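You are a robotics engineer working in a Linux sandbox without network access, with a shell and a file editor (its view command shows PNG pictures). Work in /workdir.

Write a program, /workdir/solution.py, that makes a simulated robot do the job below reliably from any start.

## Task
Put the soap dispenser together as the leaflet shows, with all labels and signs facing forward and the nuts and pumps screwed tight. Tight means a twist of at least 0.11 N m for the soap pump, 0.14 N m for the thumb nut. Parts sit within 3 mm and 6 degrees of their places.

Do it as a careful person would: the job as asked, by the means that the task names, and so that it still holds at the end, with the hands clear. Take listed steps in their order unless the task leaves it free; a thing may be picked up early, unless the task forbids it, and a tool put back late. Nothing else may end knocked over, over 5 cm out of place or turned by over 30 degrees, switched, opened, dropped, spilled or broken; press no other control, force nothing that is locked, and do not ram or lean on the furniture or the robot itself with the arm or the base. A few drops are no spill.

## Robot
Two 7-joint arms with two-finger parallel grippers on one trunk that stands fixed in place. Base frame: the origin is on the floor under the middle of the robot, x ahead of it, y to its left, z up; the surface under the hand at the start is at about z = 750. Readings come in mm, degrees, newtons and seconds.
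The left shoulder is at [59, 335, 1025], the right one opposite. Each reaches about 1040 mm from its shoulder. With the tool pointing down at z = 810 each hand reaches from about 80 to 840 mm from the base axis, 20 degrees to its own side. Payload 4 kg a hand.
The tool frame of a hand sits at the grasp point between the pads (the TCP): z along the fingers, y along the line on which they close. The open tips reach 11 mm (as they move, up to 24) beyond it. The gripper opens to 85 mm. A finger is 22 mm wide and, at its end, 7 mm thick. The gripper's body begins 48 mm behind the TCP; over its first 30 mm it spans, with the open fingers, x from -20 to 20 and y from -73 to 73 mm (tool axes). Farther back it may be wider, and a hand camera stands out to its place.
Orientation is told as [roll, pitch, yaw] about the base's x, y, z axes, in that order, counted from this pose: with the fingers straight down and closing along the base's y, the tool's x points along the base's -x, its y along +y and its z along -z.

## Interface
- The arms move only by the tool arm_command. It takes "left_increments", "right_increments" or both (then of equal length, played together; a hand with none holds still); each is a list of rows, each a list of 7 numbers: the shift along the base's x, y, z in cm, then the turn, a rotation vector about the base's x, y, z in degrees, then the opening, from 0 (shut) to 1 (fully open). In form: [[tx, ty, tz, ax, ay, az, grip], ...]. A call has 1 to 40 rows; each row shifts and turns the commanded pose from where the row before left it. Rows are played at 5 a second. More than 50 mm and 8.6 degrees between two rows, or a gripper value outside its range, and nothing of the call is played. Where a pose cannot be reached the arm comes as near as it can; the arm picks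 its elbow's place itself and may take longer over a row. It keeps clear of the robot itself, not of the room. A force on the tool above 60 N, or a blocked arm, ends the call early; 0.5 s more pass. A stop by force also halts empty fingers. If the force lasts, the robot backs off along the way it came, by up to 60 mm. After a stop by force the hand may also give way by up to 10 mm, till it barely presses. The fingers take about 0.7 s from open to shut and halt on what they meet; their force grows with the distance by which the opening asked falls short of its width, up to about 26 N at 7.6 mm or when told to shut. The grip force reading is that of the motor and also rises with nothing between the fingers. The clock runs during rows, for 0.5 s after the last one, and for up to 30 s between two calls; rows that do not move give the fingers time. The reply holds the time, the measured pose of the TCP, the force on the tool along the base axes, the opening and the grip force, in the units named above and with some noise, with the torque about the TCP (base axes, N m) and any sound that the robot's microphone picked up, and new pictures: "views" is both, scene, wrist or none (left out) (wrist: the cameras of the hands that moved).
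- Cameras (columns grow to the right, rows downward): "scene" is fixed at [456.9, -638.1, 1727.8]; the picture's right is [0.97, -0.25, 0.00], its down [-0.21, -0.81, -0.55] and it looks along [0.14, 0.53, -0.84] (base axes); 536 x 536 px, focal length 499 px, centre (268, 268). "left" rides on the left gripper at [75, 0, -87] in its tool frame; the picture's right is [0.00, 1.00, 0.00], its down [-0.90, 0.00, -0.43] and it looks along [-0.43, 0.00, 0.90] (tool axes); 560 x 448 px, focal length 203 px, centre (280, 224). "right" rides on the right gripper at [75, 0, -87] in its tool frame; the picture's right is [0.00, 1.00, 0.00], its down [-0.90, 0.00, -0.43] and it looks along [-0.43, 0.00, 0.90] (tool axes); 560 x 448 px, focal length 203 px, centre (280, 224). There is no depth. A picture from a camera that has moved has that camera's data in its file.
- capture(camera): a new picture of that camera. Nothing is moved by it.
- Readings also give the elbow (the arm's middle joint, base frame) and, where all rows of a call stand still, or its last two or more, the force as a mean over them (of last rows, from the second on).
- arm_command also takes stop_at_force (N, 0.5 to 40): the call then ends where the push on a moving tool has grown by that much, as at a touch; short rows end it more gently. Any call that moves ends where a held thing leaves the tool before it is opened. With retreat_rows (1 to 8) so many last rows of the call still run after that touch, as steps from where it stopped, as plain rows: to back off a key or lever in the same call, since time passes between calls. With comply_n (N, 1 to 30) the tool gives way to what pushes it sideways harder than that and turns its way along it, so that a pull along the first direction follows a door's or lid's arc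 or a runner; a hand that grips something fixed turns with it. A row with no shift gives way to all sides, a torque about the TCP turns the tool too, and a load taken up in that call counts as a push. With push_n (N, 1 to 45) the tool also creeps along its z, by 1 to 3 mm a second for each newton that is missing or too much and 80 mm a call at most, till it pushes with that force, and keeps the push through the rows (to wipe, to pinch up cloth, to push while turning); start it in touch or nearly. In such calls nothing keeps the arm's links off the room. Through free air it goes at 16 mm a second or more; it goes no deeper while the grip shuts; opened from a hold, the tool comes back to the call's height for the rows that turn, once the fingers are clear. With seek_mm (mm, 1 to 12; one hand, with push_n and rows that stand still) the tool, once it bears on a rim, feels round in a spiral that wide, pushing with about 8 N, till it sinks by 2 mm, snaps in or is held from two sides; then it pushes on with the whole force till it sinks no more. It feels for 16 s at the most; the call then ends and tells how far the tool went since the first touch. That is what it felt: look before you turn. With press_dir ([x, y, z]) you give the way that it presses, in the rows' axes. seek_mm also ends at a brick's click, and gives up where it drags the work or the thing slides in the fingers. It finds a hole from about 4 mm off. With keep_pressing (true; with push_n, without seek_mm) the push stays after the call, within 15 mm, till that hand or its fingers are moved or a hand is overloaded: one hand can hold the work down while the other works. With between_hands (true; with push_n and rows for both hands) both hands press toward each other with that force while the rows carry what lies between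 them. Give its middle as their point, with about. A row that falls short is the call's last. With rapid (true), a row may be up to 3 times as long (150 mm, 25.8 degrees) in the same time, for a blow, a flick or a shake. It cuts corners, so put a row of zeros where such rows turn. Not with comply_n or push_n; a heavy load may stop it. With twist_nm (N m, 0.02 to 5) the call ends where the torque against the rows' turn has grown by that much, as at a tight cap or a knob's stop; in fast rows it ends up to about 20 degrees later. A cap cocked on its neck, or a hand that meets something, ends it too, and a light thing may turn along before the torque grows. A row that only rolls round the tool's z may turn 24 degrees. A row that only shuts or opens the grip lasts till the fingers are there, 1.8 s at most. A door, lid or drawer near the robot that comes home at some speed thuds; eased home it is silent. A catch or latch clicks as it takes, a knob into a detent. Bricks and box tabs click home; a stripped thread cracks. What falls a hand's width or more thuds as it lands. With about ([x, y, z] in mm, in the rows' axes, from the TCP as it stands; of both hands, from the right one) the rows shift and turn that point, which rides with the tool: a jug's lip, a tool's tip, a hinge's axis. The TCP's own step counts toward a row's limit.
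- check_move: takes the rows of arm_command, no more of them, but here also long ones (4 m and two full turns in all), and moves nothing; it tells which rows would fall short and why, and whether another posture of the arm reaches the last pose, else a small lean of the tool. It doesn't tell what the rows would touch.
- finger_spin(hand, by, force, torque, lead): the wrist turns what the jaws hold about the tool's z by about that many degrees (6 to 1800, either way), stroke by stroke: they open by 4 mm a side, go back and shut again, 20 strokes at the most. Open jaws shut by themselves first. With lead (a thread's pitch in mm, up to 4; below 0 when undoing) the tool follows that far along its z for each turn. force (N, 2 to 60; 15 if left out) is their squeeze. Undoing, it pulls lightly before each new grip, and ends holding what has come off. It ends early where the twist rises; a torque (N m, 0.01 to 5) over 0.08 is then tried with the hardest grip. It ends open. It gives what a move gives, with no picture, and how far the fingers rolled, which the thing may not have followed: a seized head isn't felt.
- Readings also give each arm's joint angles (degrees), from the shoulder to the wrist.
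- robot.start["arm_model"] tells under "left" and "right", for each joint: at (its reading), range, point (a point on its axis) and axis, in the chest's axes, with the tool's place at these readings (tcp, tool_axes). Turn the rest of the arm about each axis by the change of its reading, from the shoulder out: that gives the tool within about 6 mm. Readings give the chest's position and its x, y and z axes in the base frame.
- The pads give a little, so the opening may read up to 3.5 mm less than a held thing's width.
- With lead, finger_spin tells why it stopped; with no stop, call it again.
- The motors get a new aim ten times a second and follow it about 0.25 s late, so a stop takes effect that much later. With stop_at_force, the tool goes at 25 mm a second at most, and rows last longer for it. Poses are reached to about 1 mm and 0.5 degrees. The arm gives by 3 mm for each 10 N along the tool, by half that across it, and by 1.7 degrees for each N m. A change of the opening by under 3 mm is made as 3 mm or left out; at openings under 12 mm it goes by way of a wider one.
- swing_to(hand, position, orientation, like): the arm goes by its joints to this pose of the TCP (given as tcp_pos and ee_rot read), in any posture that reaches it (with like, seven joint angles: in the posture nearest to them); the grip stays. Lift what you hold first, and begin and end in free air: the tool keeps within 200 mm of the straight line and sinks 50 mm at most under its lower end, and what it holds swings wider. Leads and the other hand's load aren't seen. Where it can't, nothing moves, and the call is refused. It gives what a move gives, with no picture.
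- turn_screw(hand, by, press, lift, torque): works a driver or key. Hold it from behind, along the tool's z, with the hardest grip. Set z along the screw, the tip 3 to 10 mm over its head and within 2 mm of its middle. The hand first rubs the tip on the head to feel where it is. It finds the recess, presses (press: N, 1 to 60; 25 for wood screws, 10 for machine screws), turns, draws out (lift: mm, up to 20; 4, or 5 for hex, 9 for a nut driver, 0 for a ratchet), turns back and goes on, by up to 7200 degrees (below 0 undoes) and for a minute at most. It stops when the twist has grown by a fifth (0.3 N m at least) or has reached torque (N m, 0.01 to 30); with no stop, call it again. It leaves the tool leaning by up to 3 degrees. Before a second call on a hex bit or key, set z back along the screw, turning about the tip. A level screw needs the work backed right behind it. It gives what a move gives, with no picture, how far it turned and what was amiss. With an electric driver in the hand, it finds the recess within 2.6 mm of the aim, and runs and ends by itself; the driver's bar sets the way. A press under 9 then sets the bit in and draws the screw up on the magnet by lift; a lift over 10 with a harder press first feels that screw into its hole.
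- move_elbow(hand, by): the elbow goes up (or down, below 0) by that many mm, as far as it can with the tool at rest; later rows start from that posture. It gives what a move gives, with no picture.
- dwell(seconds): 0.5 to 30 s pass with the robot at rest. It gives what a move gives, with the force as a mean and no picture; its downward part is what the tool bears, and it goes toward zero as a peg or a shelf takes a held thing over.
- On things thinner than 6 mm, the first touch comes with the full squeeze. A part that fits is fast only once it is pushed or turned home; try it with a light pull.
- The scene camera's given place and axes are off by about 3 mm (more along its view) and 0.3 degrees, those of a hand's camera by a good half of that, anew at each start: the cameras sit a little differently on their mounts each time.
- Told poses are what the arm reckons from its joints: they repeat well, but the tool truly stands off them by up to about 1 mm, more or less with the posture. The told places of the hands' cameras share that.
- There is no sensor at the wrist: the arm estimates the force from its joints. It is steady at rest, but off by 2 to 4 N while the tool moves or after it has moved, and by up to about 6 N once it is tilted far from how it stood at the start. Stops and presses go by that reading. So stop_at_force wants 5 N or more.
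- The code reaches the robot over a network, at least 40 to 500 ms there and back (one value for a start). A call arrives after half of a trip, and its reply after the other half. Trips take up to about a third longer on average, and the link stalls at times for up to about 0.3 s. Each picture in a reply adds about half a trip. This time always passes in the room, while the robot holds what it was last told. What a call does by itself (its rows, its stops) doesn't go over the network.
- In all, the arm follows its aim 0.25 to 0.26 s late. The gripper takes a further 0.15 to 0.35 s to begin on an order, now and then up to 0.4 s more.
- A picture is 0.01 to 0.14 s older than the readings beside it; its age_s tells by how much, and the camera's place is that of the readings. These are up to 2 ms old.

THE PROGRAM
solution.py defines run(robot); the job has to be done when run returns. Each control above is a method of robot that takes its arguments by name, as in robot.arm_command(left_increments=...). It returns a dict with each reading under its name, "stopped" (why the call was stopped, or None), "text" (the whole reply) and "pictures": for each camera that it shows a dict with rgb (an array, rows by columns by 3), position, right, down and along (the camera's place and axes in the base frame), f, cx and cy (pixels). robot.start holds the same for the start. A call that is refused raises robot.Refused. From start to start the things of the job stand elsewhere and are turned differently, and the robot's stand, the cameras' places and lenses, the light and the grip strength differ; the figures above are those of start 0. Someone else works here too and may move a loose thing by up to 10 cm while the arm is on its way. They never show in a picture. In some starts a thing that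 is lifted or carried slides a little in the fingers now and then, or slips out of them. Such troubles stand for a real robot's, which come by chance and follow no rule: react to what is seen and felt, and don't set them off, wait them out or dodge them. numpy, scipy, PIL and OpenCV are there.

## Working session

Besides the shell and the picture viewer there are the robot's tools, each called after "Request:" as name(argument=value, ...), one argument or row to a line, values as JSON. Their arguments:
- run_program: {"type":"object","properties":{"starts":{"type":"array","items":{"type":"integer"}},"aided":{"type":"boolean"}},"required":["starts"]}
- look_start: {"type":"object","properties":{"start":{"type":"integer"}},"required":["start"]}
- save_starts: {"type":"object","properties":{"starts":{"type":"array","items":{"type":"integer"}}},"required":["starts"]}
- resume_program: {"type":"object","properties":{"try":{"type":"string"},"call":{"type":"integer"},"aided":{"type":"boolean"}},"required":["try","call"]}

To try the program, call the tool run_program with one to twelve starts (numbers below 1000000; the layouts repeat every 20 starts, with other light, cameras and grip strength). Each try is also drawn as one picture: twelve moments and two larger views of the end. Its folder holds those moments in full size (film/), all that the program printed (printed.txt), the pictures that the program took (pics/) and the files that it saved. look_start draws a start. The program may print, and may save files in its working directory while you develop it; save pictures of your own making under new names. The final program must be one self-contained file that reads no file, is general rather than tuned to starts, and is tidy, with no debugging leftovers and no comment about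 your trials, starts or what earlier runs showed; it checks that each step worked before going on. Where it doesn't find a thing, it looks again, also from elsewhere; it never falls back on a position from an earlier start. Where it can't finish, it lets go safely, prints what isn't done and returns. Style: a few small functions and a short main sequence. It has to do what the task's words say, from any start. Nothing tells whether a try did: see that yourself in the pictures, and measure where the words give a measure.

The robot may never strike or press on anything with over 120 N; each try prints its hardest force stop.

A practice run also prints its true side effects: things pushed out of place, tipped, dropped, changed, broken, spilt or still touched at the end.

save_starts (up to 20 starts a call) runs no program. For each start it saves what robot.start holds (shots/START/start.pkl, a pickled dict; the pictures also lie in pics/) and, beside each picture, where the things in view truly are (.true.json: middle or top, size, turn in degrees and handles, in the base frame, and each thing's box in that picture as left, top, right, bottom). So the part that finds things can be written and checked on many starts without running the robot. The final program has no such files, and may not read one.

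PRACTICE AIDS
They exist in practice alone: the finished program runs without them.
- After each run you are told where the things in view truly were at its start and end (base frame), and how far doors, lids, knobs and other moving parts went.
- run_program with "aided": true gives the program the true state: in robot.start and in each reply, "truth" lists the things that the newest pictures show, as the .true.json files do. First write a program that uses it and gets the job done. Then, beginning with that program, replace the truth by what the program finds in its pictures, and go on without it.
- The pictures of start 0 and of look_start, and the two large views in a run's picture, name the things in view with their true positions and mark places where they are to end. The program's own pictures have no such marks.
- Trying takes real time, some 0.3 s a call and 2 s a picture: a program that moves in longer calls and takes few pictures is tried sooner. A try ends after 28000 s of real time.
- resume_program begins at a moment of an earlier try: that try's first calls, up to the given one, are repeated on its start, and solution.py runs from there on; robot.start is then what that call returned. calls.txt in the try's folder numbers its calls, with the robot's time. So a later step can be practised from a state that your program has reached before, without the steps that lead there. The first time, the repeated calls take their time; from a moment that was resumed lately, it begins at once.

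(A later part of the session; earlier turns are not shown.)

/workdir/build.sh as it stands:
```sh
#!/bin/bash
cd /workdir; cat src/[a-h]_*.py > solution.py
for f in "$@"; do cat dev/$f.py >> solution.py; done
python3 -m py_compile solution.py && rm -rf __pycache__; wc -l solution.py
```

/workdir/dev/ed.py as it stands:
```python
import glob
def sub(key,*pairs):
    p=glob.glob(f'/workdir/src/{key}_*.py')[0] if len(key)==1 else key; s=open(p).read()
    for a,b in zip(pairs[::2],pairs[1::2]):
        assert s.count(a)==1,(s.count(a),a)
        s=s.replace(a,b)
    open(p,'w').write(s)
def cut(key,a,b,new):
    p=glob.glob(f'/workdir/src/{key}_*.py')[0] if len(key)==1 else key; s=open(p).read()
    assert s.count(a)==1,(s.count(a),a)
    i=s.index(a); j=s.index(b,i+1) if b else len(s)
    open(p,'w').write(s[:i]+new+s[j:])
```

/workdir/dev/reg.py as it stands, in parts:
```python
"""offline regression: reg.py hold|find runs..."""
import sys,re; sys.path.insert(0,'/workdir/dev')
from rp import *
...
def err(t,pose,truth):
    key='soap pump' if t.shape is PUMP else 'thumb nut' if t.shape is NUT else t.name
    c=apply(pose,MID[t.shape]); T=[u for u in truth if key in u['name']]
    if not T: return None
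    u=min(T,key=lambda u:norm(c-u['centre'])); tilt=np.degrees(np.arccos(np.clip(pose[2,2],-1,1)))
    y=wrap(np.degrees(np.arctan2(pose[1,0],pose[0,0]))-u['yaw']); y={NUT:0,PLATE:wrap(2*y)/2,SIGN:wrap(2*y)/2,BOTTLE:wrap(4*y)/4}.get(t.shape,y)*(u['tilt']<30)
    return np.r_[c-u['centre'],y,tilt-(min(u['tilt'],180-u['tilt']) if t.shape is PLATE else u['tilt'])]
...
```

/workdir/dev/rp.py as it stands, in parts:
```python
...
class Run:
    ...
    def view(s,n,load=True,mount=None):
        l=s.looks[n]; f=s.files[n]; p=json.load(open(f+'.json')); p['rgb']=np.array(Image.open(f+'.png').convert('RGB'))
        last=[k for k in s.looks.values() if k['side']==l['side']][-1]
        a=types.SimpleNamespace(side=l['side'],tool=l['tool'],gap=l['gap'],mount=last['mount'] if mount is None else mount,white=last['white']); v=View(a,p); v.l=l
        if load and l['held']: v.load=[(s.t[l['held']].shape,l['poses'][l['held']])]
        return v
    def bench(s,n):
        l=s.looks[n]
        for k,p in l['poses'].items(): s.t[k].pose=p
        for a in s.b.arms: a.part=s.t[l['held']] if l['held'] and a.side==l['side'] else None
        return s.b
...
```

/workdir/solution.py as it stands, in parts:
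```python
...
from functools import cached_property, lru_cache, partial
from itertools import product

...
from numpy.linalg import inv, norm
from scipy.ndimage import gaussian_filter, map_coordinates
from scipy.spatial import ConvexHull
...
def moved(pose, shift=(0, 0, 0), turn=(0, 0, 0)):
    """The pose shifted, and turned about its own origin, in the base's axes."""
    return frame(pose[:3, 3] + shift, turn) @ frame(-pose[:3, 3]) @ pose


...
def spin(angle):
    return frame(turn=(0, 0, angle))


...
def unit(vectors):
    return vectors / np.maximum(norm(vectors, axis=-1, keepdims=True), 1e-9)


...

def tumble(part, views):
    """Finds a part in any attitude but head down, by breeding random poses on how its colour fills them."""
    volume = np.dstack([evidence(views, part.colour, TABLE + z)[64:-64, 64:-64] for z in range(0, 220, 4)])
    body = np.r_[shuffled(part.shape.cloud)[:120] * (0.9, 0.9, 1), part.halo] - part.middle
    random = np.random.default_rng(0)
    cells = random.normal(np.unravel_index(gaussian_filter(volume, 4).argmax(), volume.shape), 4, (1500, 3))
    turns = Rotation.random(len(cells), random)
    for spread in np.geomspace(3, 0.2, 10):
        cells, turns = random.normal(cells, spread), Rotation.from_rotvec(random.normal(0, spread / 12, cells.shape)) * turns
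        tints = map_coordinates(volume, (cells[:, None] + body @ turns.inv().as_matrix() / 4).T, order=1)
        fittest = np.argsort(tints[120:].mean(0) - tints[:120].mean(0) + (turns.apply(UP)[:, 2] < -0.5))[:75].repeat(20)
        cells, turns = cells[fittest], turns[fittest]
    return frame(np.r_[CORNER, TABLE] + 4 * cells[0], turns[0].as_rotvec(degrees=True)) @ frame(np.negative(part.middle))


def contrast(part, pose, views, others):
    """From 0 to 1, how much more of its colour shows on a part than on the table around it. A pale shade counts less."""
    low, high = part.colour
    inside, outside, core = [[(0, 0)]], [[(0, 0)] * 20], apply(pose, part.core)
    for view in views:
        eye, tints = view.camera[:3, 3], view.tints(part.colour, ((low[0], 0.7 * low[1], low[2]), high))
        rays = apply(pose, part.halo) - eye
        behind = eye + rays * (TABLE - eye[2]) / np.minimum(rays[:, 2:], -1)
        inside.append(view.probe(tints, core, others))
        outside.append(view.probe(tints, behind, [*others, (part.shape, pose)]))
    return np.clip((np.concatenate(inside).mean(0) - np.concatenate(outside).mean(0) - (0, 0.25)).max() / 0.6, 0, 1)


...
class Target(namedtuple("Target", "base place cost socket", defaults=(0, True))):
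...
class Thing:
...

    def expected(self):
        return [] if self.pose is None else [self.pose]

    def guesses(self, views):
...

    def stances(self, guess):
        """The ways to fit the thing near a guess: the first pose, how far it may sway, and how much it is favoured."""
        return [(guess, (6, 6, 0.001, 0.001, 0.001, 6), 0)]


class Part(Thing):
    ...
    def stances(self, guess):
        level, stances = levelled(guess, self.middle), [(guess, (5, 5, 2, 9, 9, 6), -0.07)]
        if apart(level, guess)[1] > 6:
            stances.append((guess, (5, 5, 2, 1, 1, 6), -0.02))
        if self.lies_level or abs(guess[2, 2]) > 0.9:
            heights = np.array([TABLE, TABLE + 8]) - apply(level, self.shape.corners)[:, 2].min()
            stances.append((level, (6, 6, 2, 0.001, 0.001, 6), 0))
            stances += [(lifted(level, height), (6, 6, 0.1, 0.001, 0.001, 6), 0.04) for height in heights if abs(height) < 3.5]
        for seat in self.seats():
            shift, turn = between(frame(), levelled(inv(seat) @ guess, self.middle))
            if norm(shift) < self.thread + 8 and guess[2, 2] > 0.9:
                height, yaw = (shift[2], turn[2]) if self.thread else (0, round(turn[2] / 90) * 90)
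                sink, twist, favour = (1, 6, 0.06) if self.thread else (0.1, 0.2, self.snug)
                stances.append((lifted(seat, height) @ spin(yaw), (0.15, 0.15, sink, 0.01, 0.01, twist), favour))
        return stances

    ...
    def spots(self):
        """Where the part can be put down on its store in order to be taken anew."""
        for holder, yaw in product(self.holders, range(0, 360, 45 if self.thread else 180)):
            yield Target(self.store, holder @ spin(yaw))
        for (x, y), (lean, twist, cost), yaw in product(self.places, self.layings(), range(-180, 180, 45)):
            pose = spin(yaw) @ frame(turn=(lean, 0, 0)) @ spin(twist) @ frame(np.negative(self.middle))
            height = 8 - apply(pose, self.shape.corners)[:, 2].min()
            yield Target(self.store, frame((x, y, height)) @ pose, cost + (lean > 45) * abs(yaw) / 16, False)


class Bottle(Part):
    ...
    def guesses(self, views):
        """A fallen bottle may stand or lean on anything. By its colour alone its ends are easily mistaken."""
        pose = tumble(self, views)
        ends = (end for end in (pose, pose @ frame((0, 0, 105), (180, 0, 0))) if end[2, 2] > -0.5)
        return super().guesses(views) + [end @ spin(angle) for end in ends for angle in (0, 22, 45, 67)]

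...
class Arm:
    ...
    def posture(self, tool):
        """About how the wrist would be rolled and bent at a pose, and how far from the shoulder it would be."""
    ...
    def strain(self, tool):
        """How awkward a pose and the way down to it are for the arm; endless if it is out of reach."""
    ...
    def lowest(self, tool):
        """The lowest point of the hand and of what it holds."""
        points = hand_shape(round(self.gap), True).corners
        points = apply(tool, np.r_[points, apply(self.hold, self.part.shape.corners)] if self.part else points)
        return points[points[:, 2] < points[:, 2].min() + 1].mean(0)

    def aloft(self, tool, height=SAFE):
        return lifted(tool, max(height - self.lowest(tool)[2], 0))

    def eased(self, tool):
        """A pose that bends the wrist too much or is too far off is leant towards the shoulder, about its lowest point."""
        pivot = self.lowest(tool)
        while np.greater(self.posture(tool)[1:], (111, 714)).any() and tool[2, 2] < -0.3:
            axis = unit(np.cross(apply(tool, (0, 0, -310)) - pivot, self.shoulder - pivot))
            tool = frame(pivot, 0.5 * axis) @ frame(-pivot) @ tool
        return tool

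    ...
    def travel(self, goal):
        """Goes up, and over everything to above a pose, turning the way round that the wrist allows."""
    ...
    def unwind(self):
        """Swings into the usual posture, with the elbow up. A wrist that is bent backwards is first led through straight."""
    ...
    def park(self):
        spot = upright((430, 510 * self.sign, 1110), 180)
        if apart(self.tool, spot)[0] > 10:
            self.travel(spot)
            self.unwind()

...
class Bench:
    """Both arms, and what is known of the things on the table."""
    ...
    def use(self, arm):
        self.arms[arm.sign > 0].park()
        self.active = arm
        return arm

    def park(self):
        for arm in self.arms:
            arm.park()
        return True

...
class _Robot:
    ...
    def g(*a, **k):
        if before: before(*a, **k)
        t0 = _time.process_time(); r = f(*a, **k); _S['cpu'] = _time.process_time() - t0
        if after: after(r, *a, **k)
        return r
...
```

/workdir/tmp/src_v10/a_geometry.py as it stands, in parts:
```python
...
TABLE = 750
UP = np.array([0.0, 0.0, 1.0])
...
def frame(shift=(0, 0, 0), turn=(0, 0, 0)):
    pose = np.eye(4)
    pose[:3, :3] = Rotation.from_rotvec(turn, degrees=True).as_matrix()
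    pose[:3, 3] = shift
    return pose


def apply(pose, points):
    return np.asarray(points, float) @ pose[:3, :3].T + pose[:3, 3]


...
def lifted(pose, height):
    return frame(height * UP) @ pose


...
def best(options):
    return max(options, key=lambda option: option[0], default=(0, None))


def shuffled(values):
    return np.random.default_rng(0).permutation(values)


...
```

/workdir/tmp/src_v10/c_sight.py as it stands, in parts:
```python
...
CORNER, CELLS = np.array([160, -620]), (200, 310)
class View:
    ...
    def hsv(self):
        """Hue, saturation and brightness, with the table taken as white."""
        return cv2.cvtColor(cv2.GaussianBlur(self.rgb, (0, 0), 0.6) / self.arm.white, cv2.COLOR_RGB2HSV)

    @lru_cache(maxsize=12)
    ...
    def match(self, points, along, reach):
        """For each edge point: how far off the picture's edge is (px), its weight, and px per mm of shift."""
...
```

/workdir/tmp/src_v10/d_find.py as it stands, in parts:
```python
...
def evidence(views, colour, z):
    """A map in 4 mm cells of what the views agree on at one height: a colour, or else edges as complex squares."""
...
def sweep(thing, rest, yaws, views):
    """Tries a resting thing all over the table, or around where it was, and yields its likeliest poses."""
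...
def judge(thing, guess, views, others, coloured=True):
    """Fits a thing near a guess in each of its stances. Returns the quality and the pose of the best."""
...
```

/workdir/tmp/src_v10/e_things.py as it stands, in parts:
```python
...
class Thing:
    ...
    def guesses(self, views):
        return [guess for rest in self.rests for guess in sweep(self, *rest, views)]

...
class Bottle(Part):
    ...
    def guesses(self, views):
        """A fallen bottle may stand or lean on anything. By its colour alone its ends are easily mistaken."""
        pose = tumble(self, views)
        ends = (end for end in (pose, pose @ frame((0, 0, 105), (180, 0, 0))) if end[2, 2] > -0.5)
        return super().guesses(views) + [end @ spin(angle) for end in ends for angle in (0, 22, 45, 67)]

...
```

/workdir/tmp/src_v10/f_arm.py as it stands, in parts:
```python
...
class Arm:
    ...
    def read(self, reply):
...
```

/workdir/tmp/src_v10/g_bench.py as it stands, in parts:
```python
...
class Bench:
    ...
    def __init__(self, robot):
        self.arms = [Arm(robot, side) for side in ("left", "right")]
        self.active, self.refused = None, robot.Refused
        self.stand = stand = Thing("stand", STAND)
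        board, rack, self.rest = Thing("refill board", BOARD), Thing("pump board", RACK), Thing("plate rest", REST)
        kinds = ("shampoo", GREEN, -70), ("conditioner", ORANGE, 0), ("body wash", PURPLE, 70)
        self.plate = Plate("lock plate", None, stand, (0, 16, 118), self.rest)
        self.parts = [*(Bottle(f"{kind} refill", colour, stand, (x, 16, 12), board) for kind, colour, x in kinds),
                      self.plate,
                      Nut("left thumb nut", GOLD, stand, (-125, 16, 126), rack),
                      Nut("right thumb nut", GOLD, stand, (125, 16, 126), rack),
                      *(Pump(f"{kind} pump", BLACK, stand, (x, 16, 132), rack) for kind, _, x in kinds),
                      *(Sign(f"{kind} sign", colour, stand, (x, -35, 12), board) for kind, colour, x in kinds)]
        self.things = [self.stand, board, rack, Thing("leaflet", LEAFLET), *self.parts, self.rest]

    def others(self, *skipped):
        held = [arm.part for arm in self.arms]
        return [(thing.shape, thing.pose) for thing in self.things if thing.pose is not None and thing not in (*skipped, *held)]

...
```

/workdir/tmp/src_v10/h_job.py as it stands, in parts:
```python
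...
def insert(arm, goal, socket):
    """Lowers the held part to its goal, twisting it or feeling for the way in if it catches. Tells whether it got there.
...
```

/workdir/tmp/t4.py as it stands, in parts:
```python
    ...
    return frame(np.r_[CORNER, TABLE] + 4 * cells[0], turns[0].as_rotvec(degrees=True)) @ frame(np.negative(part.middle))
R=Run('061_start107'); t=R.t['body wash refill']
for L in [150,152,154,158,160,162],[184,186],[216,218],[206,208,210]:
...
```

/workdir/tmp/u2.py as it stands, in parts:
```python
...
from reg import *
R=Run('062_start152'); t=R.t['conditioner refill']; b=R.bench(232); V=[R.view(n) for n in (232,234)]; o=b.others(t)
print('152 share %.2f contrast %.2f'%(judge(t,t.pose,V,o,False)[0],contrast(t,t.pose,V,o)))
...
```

```bash
cd /workdir; cat > tmp/u4.py <<'E'
import sys,time; sys.path.insert(0,'/workdir/dev')
from reg import *
def vol(part,views): return np.dstack([evidence(views, part.colour, TABLE + z)[64:-64, 64:-64] for z in range(0, 220, 4)])
def tumble2(part, volume, seed, low, N=1500):
    random = np.random.default_rng(seed); body = np.r_[shuffled(part.shape.cloud)[:120] * (0.9, 0.9, 1), part.halo] - part.middle
    cells = random.normal(np.unravel_index(gaussian_filter(volume, 4).argmax(), volume.shape), 4, (N, 3))
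    turns = Rotation.random(N, random)
    for spread in np.geomspace(3, 0.2, 10):
        cells, turns = random.normal(cells, spread), Rotation.from_rotvec(random.normal(0, spread / 12, (N, 3))) * turns
        off=body @ turns.inv().as_matrix() / 4
        tints = map_coordinates(volume, (cells[:, None] + off).T, order=1)
        misfit = tints[120:].mean(0) - tints[:120].mean(0) + (turns.apply(UP)[:, 2] < -0.5) - low*cells[:,2]
        fittest = np.argsort(misfit)[:N//20].repeat(20)
        cells, turns = cells[fittest], turns[fittest]
    return frame(np.r_[CORNER, TABLE] + 4 * cells[0], turns[0].as_rotvec(degrees=True)) @ frame(np.negative(part.middle))
C=[('062_start144','conditioner',[216,218,220,224,226,228]),('062_start148','shampoo',[59,61,63,67,69,71]),('062_start151','conditioner',[215,217,219,223,225,227]),('062_start152','conditioner',[216,218,220,224,226,228]),('061_start107','body wash',[150,152,154,158,160,162])]
for s,k,L in C:
    R=Run(s); t=R.t[k+' refill']; b=R.bench(L[-1]); V=[R.view(n) for n in L]; truth=sum((R.looks[n]['truth'] for n in L),[]); t.origin=frame(); o=b.others(t); v=vol(t,V)
    for low in 0,.005,.01,.02:
        E=[]
        for seed in range(4):
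            p=tumble2(t,v,seed,low); e=err(t,p,truth); E.append('%3.0f %3.0f %3.0f |'%(norm(e[:2]),e[2],e[4]))
        print(s[-3:],low,*E)
E
OMP_NUM_THREADS=1 timeout 560 python3 tmp/u4.py
```

```text
144 0   4 -11 -17 |  21 -13 -73 |   3 -16 -23 |   8 -18 -21 |
144 0.005  23  51  24 |  23  54  27 |   3  23  28 |  21  51  27 |
144 0.01  23  52  26 |  25  42  23 |  19  44  23 |  23  50  24 |
144 0.02  10  90 -85 |  48 121 -23 |  20 117  13 |   8  89 -86 |
148 0   4  -8  -3 |   5  -8  -3 |   4 -14 -15 |   5  -8  -3 |
148 0.005   4  -1  -1 |   3  -2  -3 |   3  -5  -5 |   3  -3  -4 |
148 0.01  51  72   8 |   3  -0  -1 |   3  -0  -0 |  36  71   9 |
148 0.02  63 119 -74 |  33 124 -42 |  80 128 -81 |  54 121  -1 |
151 0  10 -31  16 |  10 -26   3 |  34 -31  -1 |   9 -32  15 |
151 0.005   9 -31  15 |  88  20  44 |  82  17  44 |  85  20  43 |
151 0.01  69  26  44 |  90  27  44 |  18  29  44 |  85  25  44 |
151 0.02  51  95 -46 |  79  98 -18 |  30  66  38 |  49  80  43 |
152 0  45  26 -79 |  11 -14 -47 |  50  27 -87 |  40  16 -76 |
152 0.005  50  27 -88 |  50  26 -87 |  46  26 -79 |  44  27 -83 |
152 0.01  50  26 -85 |  50  29 -89 |  47  27 -81 |  50  32 -85 |
152 0.02  51  38 -87 |  33  84 -46 |  53  44 -85 |  58  52 -87 |
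107 0   1  -0   2 |   1  -1   1 |   1   1   1 |   1  -0   1 |
107 0.005   6  45  14 |   4  38  17 |   7  46  13 |   3  48  15 |
107 0.01   4  48  14 |   4  49  15 |   4  49  16 |   5  51  15 |
107 0.02  31 114 116 |  37 111  98 |  37 105 119 |  45 112 120 |
```

```bash
cd /workdir; python3 - <<'E'
s=open('tmp/u4.py').read()
s=s.replace("for low in 0,.005,.01,.02:","for power,low in (2,0),(3,0),(5,0),(3,.003),(5,.003):").replace("tumble2(t,v,seed,low)","tumble2(t,v**power,seed,low)").replace("print(s[-3:],low,*E)","print(s[-3:],power,'%.3f'%low,*E)")
open('tmp/u5.py','w').write(s)
E
OMP_NUM_THREADS=1 timeout 560 python3 tmp/u5.py
```

```text
144 2 0.000   6 -19 -65 |   7 -20 -67 |   9 -20 -68 |   5 -19 -65 |
144 3 0.000  16 -22 -59 |  15 -20 -61 |  16 -22 -58 |  15 -20 -62 |
144 5 0.000  16 -22 -60 |  17 -23 -59 |  17 -22 -58 |  18 -25 -50 |
144 3 0.003  15 -20 -60 |  14  23  30 |  16 -19 -63 |  14  23  30 |
144 5 0.003  17 -20 -56 |  18  19  28 |  50   1  30 |  14  22  30 |
148 2 0.000   3  -5  -2 |   3  -5  -3 |   2  -5  -2 |   3  -5  -2 |
148 3 0.000   2  -5  -3 |   2  -5  -2 |   3  -5  -2 |   3  -1   0 |
148 5 0.000   3  -0   3 |   2  -1   1 |   3   0   5 |   2  -1   0 |
148 3 0.003   2   1   3 |   2  -0   2 |   1  -2  -0 |   2  -1  -0 |
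148 5 0.003   2   1   1 |   3   1   4 |   2  -0   1 |   3   1   2 |
151 2 0.000  16 -33 -10 |  24 -33 -23 |  56 -34  -1 |  58 -33  -2 |
151 3 0.000  16 -38 -19 |  12 -29 -18 |  15 -34 -24 |  13 -29 -19 |
151 5 0.000  12 -30 -19 |  17 -30 -12 |  11 -29 -17 |  11 -29 -17 |
151 3 0.003  63  18  44 |  65  14  44 |  73   1  44 |  66   3  43 |
151 5 0.003  75  -0  44 |  62  12  44 |  59  14  44 |  61  17  44 |
152 2 0.000  50  27 -86 |  50  27 -87 |  43  25 -79 |  49  27 -88 |
152 3 0.000  30  -2 -52 |  42  25 -79 |  42  24 -79 |  41  24 -79 |
152 5 0.000  30  -7 -49 |  27 -18 -56 |  28 -16 -56 |  29  -9 -49 |
152 3 0.003  49  34 -84 |  49  34 -85 |  48  34 -84 |  48  33 -86 |
152 5 0.003  49  36 -83 |  48  34 -84 |  48  33 -84 |  48  34 -83 |
107 2 0.000   2  -5  13 |   2  -5  13 |   2  -5  13 |   2  -5  12 |
107 3 0.000   3  -5  13 |   2  -7  14 |   2  -7  15 |   2  -7  14 |
107 5 0.000   3 -11  15 |   3 -11  16 |   2 -13  14 |   3 -12  15 |
107 3 0.003   2  -5  14 |   2  -6  14 |   3  -5  13 |   2  -5  14 |
107 5 0.003   3  -9  16 |   3 -11  16 |   3 -10  16 |   3 -11  16 |
```

```bash
cd /workdir; python3 - <<'E'
import sys; sys.path.insert(0,'dev')
from ed import *
sub('c','''        """Hue, saturation and brightness, with the table taken as white."""
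        return cv2.cvtColor(cv2.GaussianBlur(self.rgb, (0, 0), 0.6) / self.arm.white, cv2.COLOR_RGB2HSV)
''','''        """Hue, saturation and brightness, with the table taken as white. Where red is overexposed, the hue looks too yellow."""
        hsv = cv2.cvtColor(cv2.GaussianBlur(self.rgb, (0, 0), 0.6) / self.arm.white, cv2.COLOR_RGB2HSV)
        return hsv - np.float32((12, 0, 0)) * (self.rgb[..., :1] > 0.98)
''')
E
cat > tmp/u6.py <<'E'
import sys,time; sys.path.insert(0,'/workdir/dev')
from reg import *
C=[('062_start144','conditioner',[216,218,220,224,226,228]),('062_start148','shampoo',[59,61,63,67,69,71]),('062_start151','conditioner',[215,217,219,223,225,227]),('062_start152','conditioner',[216,218,220,224,226,228]),('062_start152','conditioner',[232,234]),('061_start107','body wash',[150,152,154,158,160,162])]
for s,k,L in C:
    R=Run(s); t=R.t[k+' refill']; b=R.bench(L[-1]); V=[R.view(n) for n in L]; truth=sum((R.looks[n]['truth'] for n in L),[]); t.origin=frame(); o=b.others(t); t.pose=None; t.tries=2
    for rest in [(frame((0, 52, z), (90, 0, 0)), range(0, 360, 10)) for z in (42,58)]+[(frame((0,0,34)),range(0,90,10))]:
        t0=time.time(); q,r=best(judge(t,g,V,o) for g in sweep(t,*rest,V)); q2,r2=judge(t,r,V,o)
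        print(s[-3:],rest[0][2,3],'%.2f'%q,err(t,r,truth),'%.2f'%q2,err(t,r2,truth),'%.0fs'%(time.time()-t0))
E
OMP_NUM_THREADS=1 timeout 560 python3 tmp/u6.py
```

```text
144 42.0 0.82 [ 0.5  0.9 -0.8 -0.  -0. ] 0.82 [ 0.5  0.9 -0.4 -0.  -0. ] 3s
144 58.0 0.82 [ 0.5  0.9 -0.4 -0.  -0. ] 0.82 [ 0.5  0.9 -0.4 -0.  -0. ] 3s
144 34.0 0.32 [ -4.  -10.4  43.4   0.  -90. ] 0.32 [ -4.3 -10.5  42.9   0.  -90. ] 2s
148 42.0 0.32 [ -1.1   2.7  -2.6  -0.  -21. ] 0.42 [-0.3  1.  -0.4 -0.  -6.2] 3s
148 58.0 0.37 [  0.2  -1.   14.   -0.  -16.2] 0.41 [  0.6   0.6  12.2  -0.  -21. ] 2s
148 34.0 0.21 [ -54.     3.2   59.2    0.  -111. ] 0.20 [ -53.7    3.2   59.1    0.  -111. ] 2s
151 42.0 0.41 [ -0.4  -3.9 -10.9   0.   12.3] 0.46 [ -0.4  -4.  -10.6   0.   12.1] 3s
151 58.0 0.59 [ 0.8  1.6  0.2  0.  -0.8] 0.78 [ 0.5  0.5  0.5  0.  -0.5] 2s
151 34.0 0.21 [ 42.7  -6.4  45.1   0.  -76. ] 0.21 [ 43.1  -5.   45.5   0.  -76. ] 2s
152 42.0 0.45 [ -1.    2.5   7.2   0.  -11.7] 0.50 [ -0.4   3.    8.2   0.  -11.3] 3s
152 58.0 0.42 [  1.4   0.9  18.7   0.  -23. ] 0.43 [  2.3   0.1  17.4   0.  -23. ] 2s
152 34.0 0.29 [  29.5  -29.5   66.6   -0.  -113. ] 0.29 [  29.7  -29.    67.3   -0.  -113. ] 2s
152 42.0 0.31 [ -2.2  -1.2   4.6   0.  -15.3] 0.50 [-0.2  0.5  1.2  0.  -4.2] 2s
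152 58.0 0.23 [-14.6  -1.8  22.1   0.  -23. ] 0.25 [-13.   -3.   21.2   0.  -23. ] 1s
152 34.0 0.15 [  25.8  -28.8   68.7   -0.  -113. ] 0.15 [  25.4  -28.8   69.2   -0.  -113. ] 1s
107 42.0 0.16 [-37.2  31.8 -59.6  27.3  90. ] 0.15 [-35.1  29.6 -61.3  27.2  90. ] 3s
107 58.0 0.16 [-33.6  49.1 -41.2   5.4  90. ] 0.15 [-32.8  49.5 -39.7   4.5  90. ] 3s
107 34.0 0.81 [0.5 0.2 1.1 0.1 0. ] 0.81 [0.5 0.2 1.2 0.1 0. ] 2s
```

```bash
cd /workdir; cat > tmp/u7.py <<'E'
import sys,time; sys.path.insert(0,'/workdir/dev')
from reg import *
from itertools import islice
C=[('061_start107','body wash refill',[150,152,154,158,160,162])]
for f in sorted(glob.glob('runs/062_*')):
    R=Run(f[5:]); N=list(R.looks)
    for line in open(f+'/debug.txt'):
        if m:=re.match(r'\[(\d+) \d+s\] DROP (.* refill)',line):
            L=[n for n in N if n>int(m[1])][:6]; T=[t for n in L for t in R.looks[n]['truth'] if t['name']==m[2]]
            if T and len(L)==6 and not (abs(T[0]['tilt']-90)<3 and T[0]['centre'][2]<784 or T[0]['tilt']<3 and T[0]['centre'][2]<832): C.append((f[5:],m[2],L))
for s,k,L in C[int(sys.argv[1])::2]:
    R=Run(s); t=R.t[k]; b=R.bench(L[-1]); V=[R.view(n) for n in L]; truth=sum((R.looks[n]['truth'] for n in L),[]); t.origin=frame(); o=b.others(t); t.pose=None
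    u=[u for u in truth if u['name']==k][0]
    G=t.guesses(V); J=[judge(t,g,V,o) for g in G]; base=best(J[:8]); tum=best(J[8:]); t0=time.time()
    leant = [(lean,frame(turn=(lean, 0, 0)) @ frame((0, 0, -52))) for lean in (0, 25, 50, 70, 90, 110)]
    new=best((*judge(t,g,V,o),lean,z,i) for lean,pose in leant for z in (8,32) for i,g in enumerate(islice(sweep(t,lifted(pose,z-apply(pose,t.shape.corners)[:,2].min()),range(0,360,10),V),2)))
    f=lambda r:'%.2f %2.0f %3.0f |'%(r[0],norm(err(t,r[1],truth)[:3]),err(t,r[1],truth)[4])
    print(s[-3:],L[0],'z',int(u['centre'][2]),'t%3d'%u['tilt'],f(base),f(tum),f(new),new[2:],'%.0fs'%(time.time()-t0),flush=True)
E
for k in 0 1; do OMP_NUM_THREADS=1 timeout 570 python3 tmp/u7.py $k > tmp/u7_$k.txt 2>&1 & done; wait; cat tmp/u7_?.txt
```

```text
107 150 z 851 t  0 0.37 33   0 | 0.81  1   0 | 0.81  1   0 | (0, 32, 0) 49s
142 285 z 788 t 86 0.77  3  -0 | 0.82  2  -2 | 0.81  1   0 | (110, 8, 0) 44s
144 216 z 808 t 90 0.36 43  -2 | 0.82  1  -0 | 0.82  1  -0 | (70, 8, 1) 47s
146 66 z 779 t 94 0.81  1   0 | 0.39  3  -9 | 0.81  1   0 | (90, 8, 0) 45s
147 270 z 778 t 96 0.68  1  -0 | 0.26  5  -6 | 0.69  1  -0 | (90, 8, 0) 43s
148 59 z 791 t111 0.34 14 -14 | 0.80  1  -0 | 0.78  0   0 | (110, 8, 0) 49s
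149 202 z 779 t 94 0.75  2   0 | 0.75  2   0 | 0.75  2  -0 | (90, 8, 0) 46s
150 262 z 796 t 71 0.50 22  19 | 0.76  1  -1 | 0.76  1  -0 | (70, 8, 0) 49s
142 92 z 781 t 86 0.77  1  -0 | 0.39 701   5 | 0.77  0   0 | (90, 8, 0) 48s
143 339 z 781 t100 0.78  1  -0 | 0.41  7 -10 | 0.78  1  -0 | (90, 8, 0) 46s
145 350 z 782 t 99 0.71  1  -0 | 0.32 30  -5 | 0.71  1  -0 | (110, 8, 0) 45s
147 59 z 805 t100 0.18 62 -10 | 0.69  1   0 | 0.71  1   0 | (70, 8, 1) 46s
147 426 z 780 t 99 0.73  1  -1 | 0.73  1  -0 | 0.73  1  -1 | (90, 8, 0) 43s
148 135 z 785 t 87 0.73  0   0 | 0.73  1   0 | 0.73  1   0 | (110, 8, 0) 50s
150 170 z 839 t 23 0.48 64  67 | 0.45  3   7 | 0.65  8   0 | (25, 8, 0) 47s
151 102 z 785 t110 0.78  1  -0 | 0.43 12 -20 | 0.81  2  -0 | (110, 8, 0) 47s
```

```bash
cd /workdir; python3 - <<'E'
import sys; sys.path.insert(0,'dev')
from ed import *
cut('d','def tumble(part, views):','def contrast(','')
sub('a','from scipy.ndimage import gaussian_filter, map_coordinates','from scipy.ndimage import gaussian_filter','from itertools import product','from itertools import islice, product')
cut('e','''        """A fallen bottle may stand or lean on anything.''','''    def stances(self, guess):
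        """A lying bottle''','''        """A bottle that has slipped from the fingers may stand or lean on anything."""
        guesses = super().guesses(views)
        for lean, height in product((0, 25, 50, 70, 90, 110), (8, 32)) if self.origin is not None else ():
            pose = frame(turn=(lean, 0, 0)) @ frame((0, 0, -52))
            guesses += islice(sweep(self, lifted(pose, height - self.bottom(pose)), range(0, 360, 10), views), 2)
        return guesses

''')
sub('e','''    def expected(self):
        return [] if self.pose is None else [self.pose]
''','''    def bottom(self, pose):
        return apply(pose, self.shape.corners)[:, 2].min()

    def expected(self):
        return [] if self.pose is None else [self.pose]
''','''np.array([TABLE, TABLE + 8]) - apply(level, self.shape.corners)[:, 2].min()''','''np.array([TABLE, TABLE + 8]) - self.bottom(level)''',
'''            height = 8 - apply(pose, self.shape.corners)[:, 2].min()
            yield Target(self.store, frame((x, y, height)) @ pose,''','''            yield Target(self.store, frame((x, y, 8 - self.bottom(pose))) @ pose,''')
sub('f','''        """A pose that bends the wrist too much or is too far off is leant towards the shoulder, about its lowest point."""
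        pivot = self.lowest(tool)
''','''        """A pose too near the shoulder is pushed off. One that is too far, or bends the wrist too much, is leant towards it."""
        wrist = apply(tool, (0, 0, -310)) - self.shoulder
        tool = moved(tool, unit(wrist) * max(255 - norm(wrist), 0))
        pivot = self.lowest(tool)
''')
E
cat > tmp/u8.py <<'E'

def run(robot):
    import pickle
    robot=_Robot(robot); bench=Bench(robot); rng=np.random.default_rng(int(robot.start['left_tcp_pos'][0]*10)); part=bench.parts[0]; bad=0; count=0
    bench.park()
    while count<30:
        stand=frame((rng.uniform(370,480),rng.uniform(-120,120),750))@spin(rng.uniform(55,125)*rng.choice([1,1,-1]))
        pose=frame((rng.uniform(300,620),rng.uniform(-350,350),775))@spin(rng.uniform(0,360))@frame(turn=(90,0,0))@spin(90*rng.integers(4))@frame((0,0,-52))
        to=stand@frame((70*rng.integers(-1,2),16,12))
        cost,arm,grip=min(((g.cost+a.strain(pose@g.pose)+a.strain(to@g.pose),a,g) for a in bench.arms for g in part.grips if (pose@g.pose)[2,2]<-.8 and (to@g.pose)[2,2]<.1),key=lambda o:o[0])
        if cost>25: continue
        count+=1
        try:
            bench.use(arm); arm.part,arm.hold,arm.width=part,inv(grip.pose),0
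            arm.travel(pose@grip.pose); arm.travel(to@grip.pose); ok='ok'
        except Blocked: ok='BLOCKED'; bad+=1
        if ok!='ok': print(count,arm.side,ok,'%.0f %.0f'%(arm.posture(pose@grip.pose)[0],arm.posture(to@grip.pose)[0]),arm.tool[:3,3],arm.joints,'near %.0f'%arm.posture(arm.aloft(to@grip.pose))[2])
        try: arm.unwind(); arm.part=None; arm.park()
        except Blocked: print('park blocked'); arm.part=None; arm.unwind()
    print(bad,'of',count)
E
./build.sh debug; cat tmp/u8.py >> solution.py; grep -n "tumble\|map_coord" solution.py
```

```text
1495 solution.py
```

Request:
run_program(
  starts=[0,1],
  aided=true,
)

```text
start 0: the program ran to its end; ended at 629 s after 192 calls; force stops 0; side effects: none; picture: runs/063_start0/film.png
truly, at the start (base frame, mm): dispenser stand middle [540.0, -50.0, 817.0], turned -131.0 degrees; shampoo refill middle [605.0, 151.0, 825.0], turned -177.0 degrees; shampoo sign middle [530.0, 220.0, 772.0], turned -90.0 degrees; conditioner refill middle [645.0, 298.0, 825.0], turned -95.0 degrees; conditioner sign middle [530.0, 148.0, 772.0], turned -90.0 degrees; body wash refill middle [665.0, 220.0, 825.0], turned -87.0 degrees; body wash sign middle [530.0, 292.0, 772.0], turned -90.0 degrees; lock plate middle [720.0, -95.0, 774.0], turned -90.0 degrees; soap pump middle [640.0, -319.0, 842.0], turned -90.0 degrees; soap pump middle [640.0, -389.0, 842.0], turned -90.0 degrees; soap pump middle [639.0, -459.0, 842.0], turned -90.0 degrees; thumb nut middle [700.0, -515.0, 761.0], turned 26.0 degrees; thumb nut middle [575.0, -324.0, 765.0], turned 157.0 degrees; refill board middle [605.0, 220.0, 758.0], turned -90.0 degrees; pump board middle [608.0, -389.0, 809.0], turned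 -90.0 degrees
truly, at the end (base frame, mm): dispenser stand middle [540.0, -50.0, 817.0], turned -131.0 degrees; shampoo refill middle [605.0, 151.0, 825.0], turned -177.0 degrees; shampoo sign middle [530.0, 220.0, 772.0], turned -90.0 degrees; conditioner refill middle [645.0, 298.0, 825.0], turned -95.0 degrees; conditioner sign middle [530.0, 148.0, 772.0], turned -90.0 degrees; body wash refill middle [665.0, 220.0, 825.0], turned -87.0 degrees; body wash sign middle [530.0, 292.0, 772.0], turned -90.0 degrees; lock plate middle [720.0, -95.0, 774.0], turned -90.0 degrees; soap pump middle [640.0, -319.0, 842.0], turned -90.0 degrees; soap pump middle [640.0, -389.0, 842.0], turned -90.0 degrees; soap pump middle [639.0, -459.0, 842.0], turned -90.0 degrees; thumb nut middle [700.0, -515.0, 761.0], turned 26.0 degrees; thumb nut middle [575.0, -324.0, 765.0], turned 157.0 degrees; pump board middle [608.0, -389.0, 809.0], turned -90.0 degrees
solution.py:1513: UserWarning: Gimbal lock detected. Setting third angle to zero since it is not possible to uniquely determine all angles.
  try: arm.unwind(); arm.part=None; arm.park()
0 of 30

start 1: the program ran to its end; ended at 615 s after 189 calls; force stops 0; side effects: none; picture: runs/063_start1/film.png
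truly, at the start (base frame, mm): dispenser stand middle [470.0, -117.0, 817.0], turned 92.0 degrees; shampoo refill middle [533.0, 130.0, 825.0], turned -83.0 degrees; shampoo sign middle [427.0, 207.0, 772.0], turned -89.0 degrees; conditioner refill middle [541.0, 287.0, 825.0], turned -94.0 degrees; conditioner sign middle [428.0, 135.0, 772.0], turned -89.0 degrees; body wash refill middle [562.0, 209.0, 825.0], turned -86.0 degrees; body wash sign middle [426.0, 279.0, 772.0], turned -89.0 degrees; lock plate middle [600.0, -83.0, 774.0], turned -83.0 degrees; soap pump middle [543.0, -345.0, 842.0], turned -99.0 degrees; soap pump middle [533.0, -414.0, 842.0], turned -99.0 degrees; soap pump middle [522.0, -483.0, 842.0], turned -99.0 degrees; thumb nut middle [417.0, -482.0, 765.0], turned 130.0 degrees; pump board middle [501.0, -409.0, 809.0], turned -99.0 degrees; refill board middle [502.0, 208.0, 758.0], turned -89.0 degrees; plate rest middle [600.0, -83.0, 760.0], turned -83.0 degrees; dispenser leaflet middle [808.0, -133.0, 883.0], turned -95.0 degrees
truly, at the end (base frame, mm): dispenser stand middle [470.0, -117.0, 817.0], turned 92.0 degrees; shampoo refill middle [533.0, 130.0, 825.0], turned -83.0 degrees; shampoo sign middle [427.0, 207.0, 772.0], turned -89.0 degrees; conditioner refill middle [541.0, 287.0, 825.0], turned -94.0 degrees; conditioner sign middle [428.0, 135.0, 772.0], turned -89.0 degrees; body wash refill middle [562.0, 209.0, 825.0], turned -86.0 degrees; body wash sign middle [426.0, 279.0, 772.0], turned -89.0 degrees; lock plate middle [600.0, -83.0, 774.0], turned -83.0 degrees; soap pump middle [543.0, -345.0, 842.0], turned -99.0 degrees; soap pump middle [533.0, -414.0, 842.0], turned -99.0 degrees; soap pump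 middle [522.0, -483.0, 842.0], turned -99.0 degrees; thumb nut middle [582.0, -524.0, 765.0], turned 60.0 degrees; thumb nut middle [417.0, -482.0, 765.0], turned 130.0 degrees; pump board middle [501.0, -409.0, 809.0], turned -99.0 degrees
solution.py:1513: UserWarning: Gimbal lock detected. Setting third angle to zero since it is not possible to uniquely determine all angles.
  try: arm.unwind(); arm.part=None; arm.park()
0 of 30
```

```bash
cd /workdir; ./build.sh; cp -r src tmp/src_v11; cp solution.py tmp/solution_v11.py; python3 -m pyflakes solution.py 2>&1 | head; grep -n "open(\|truth\|pickle" solution.py
```

```text
1412 solution.py
python3.13: No module named pyflakes
```

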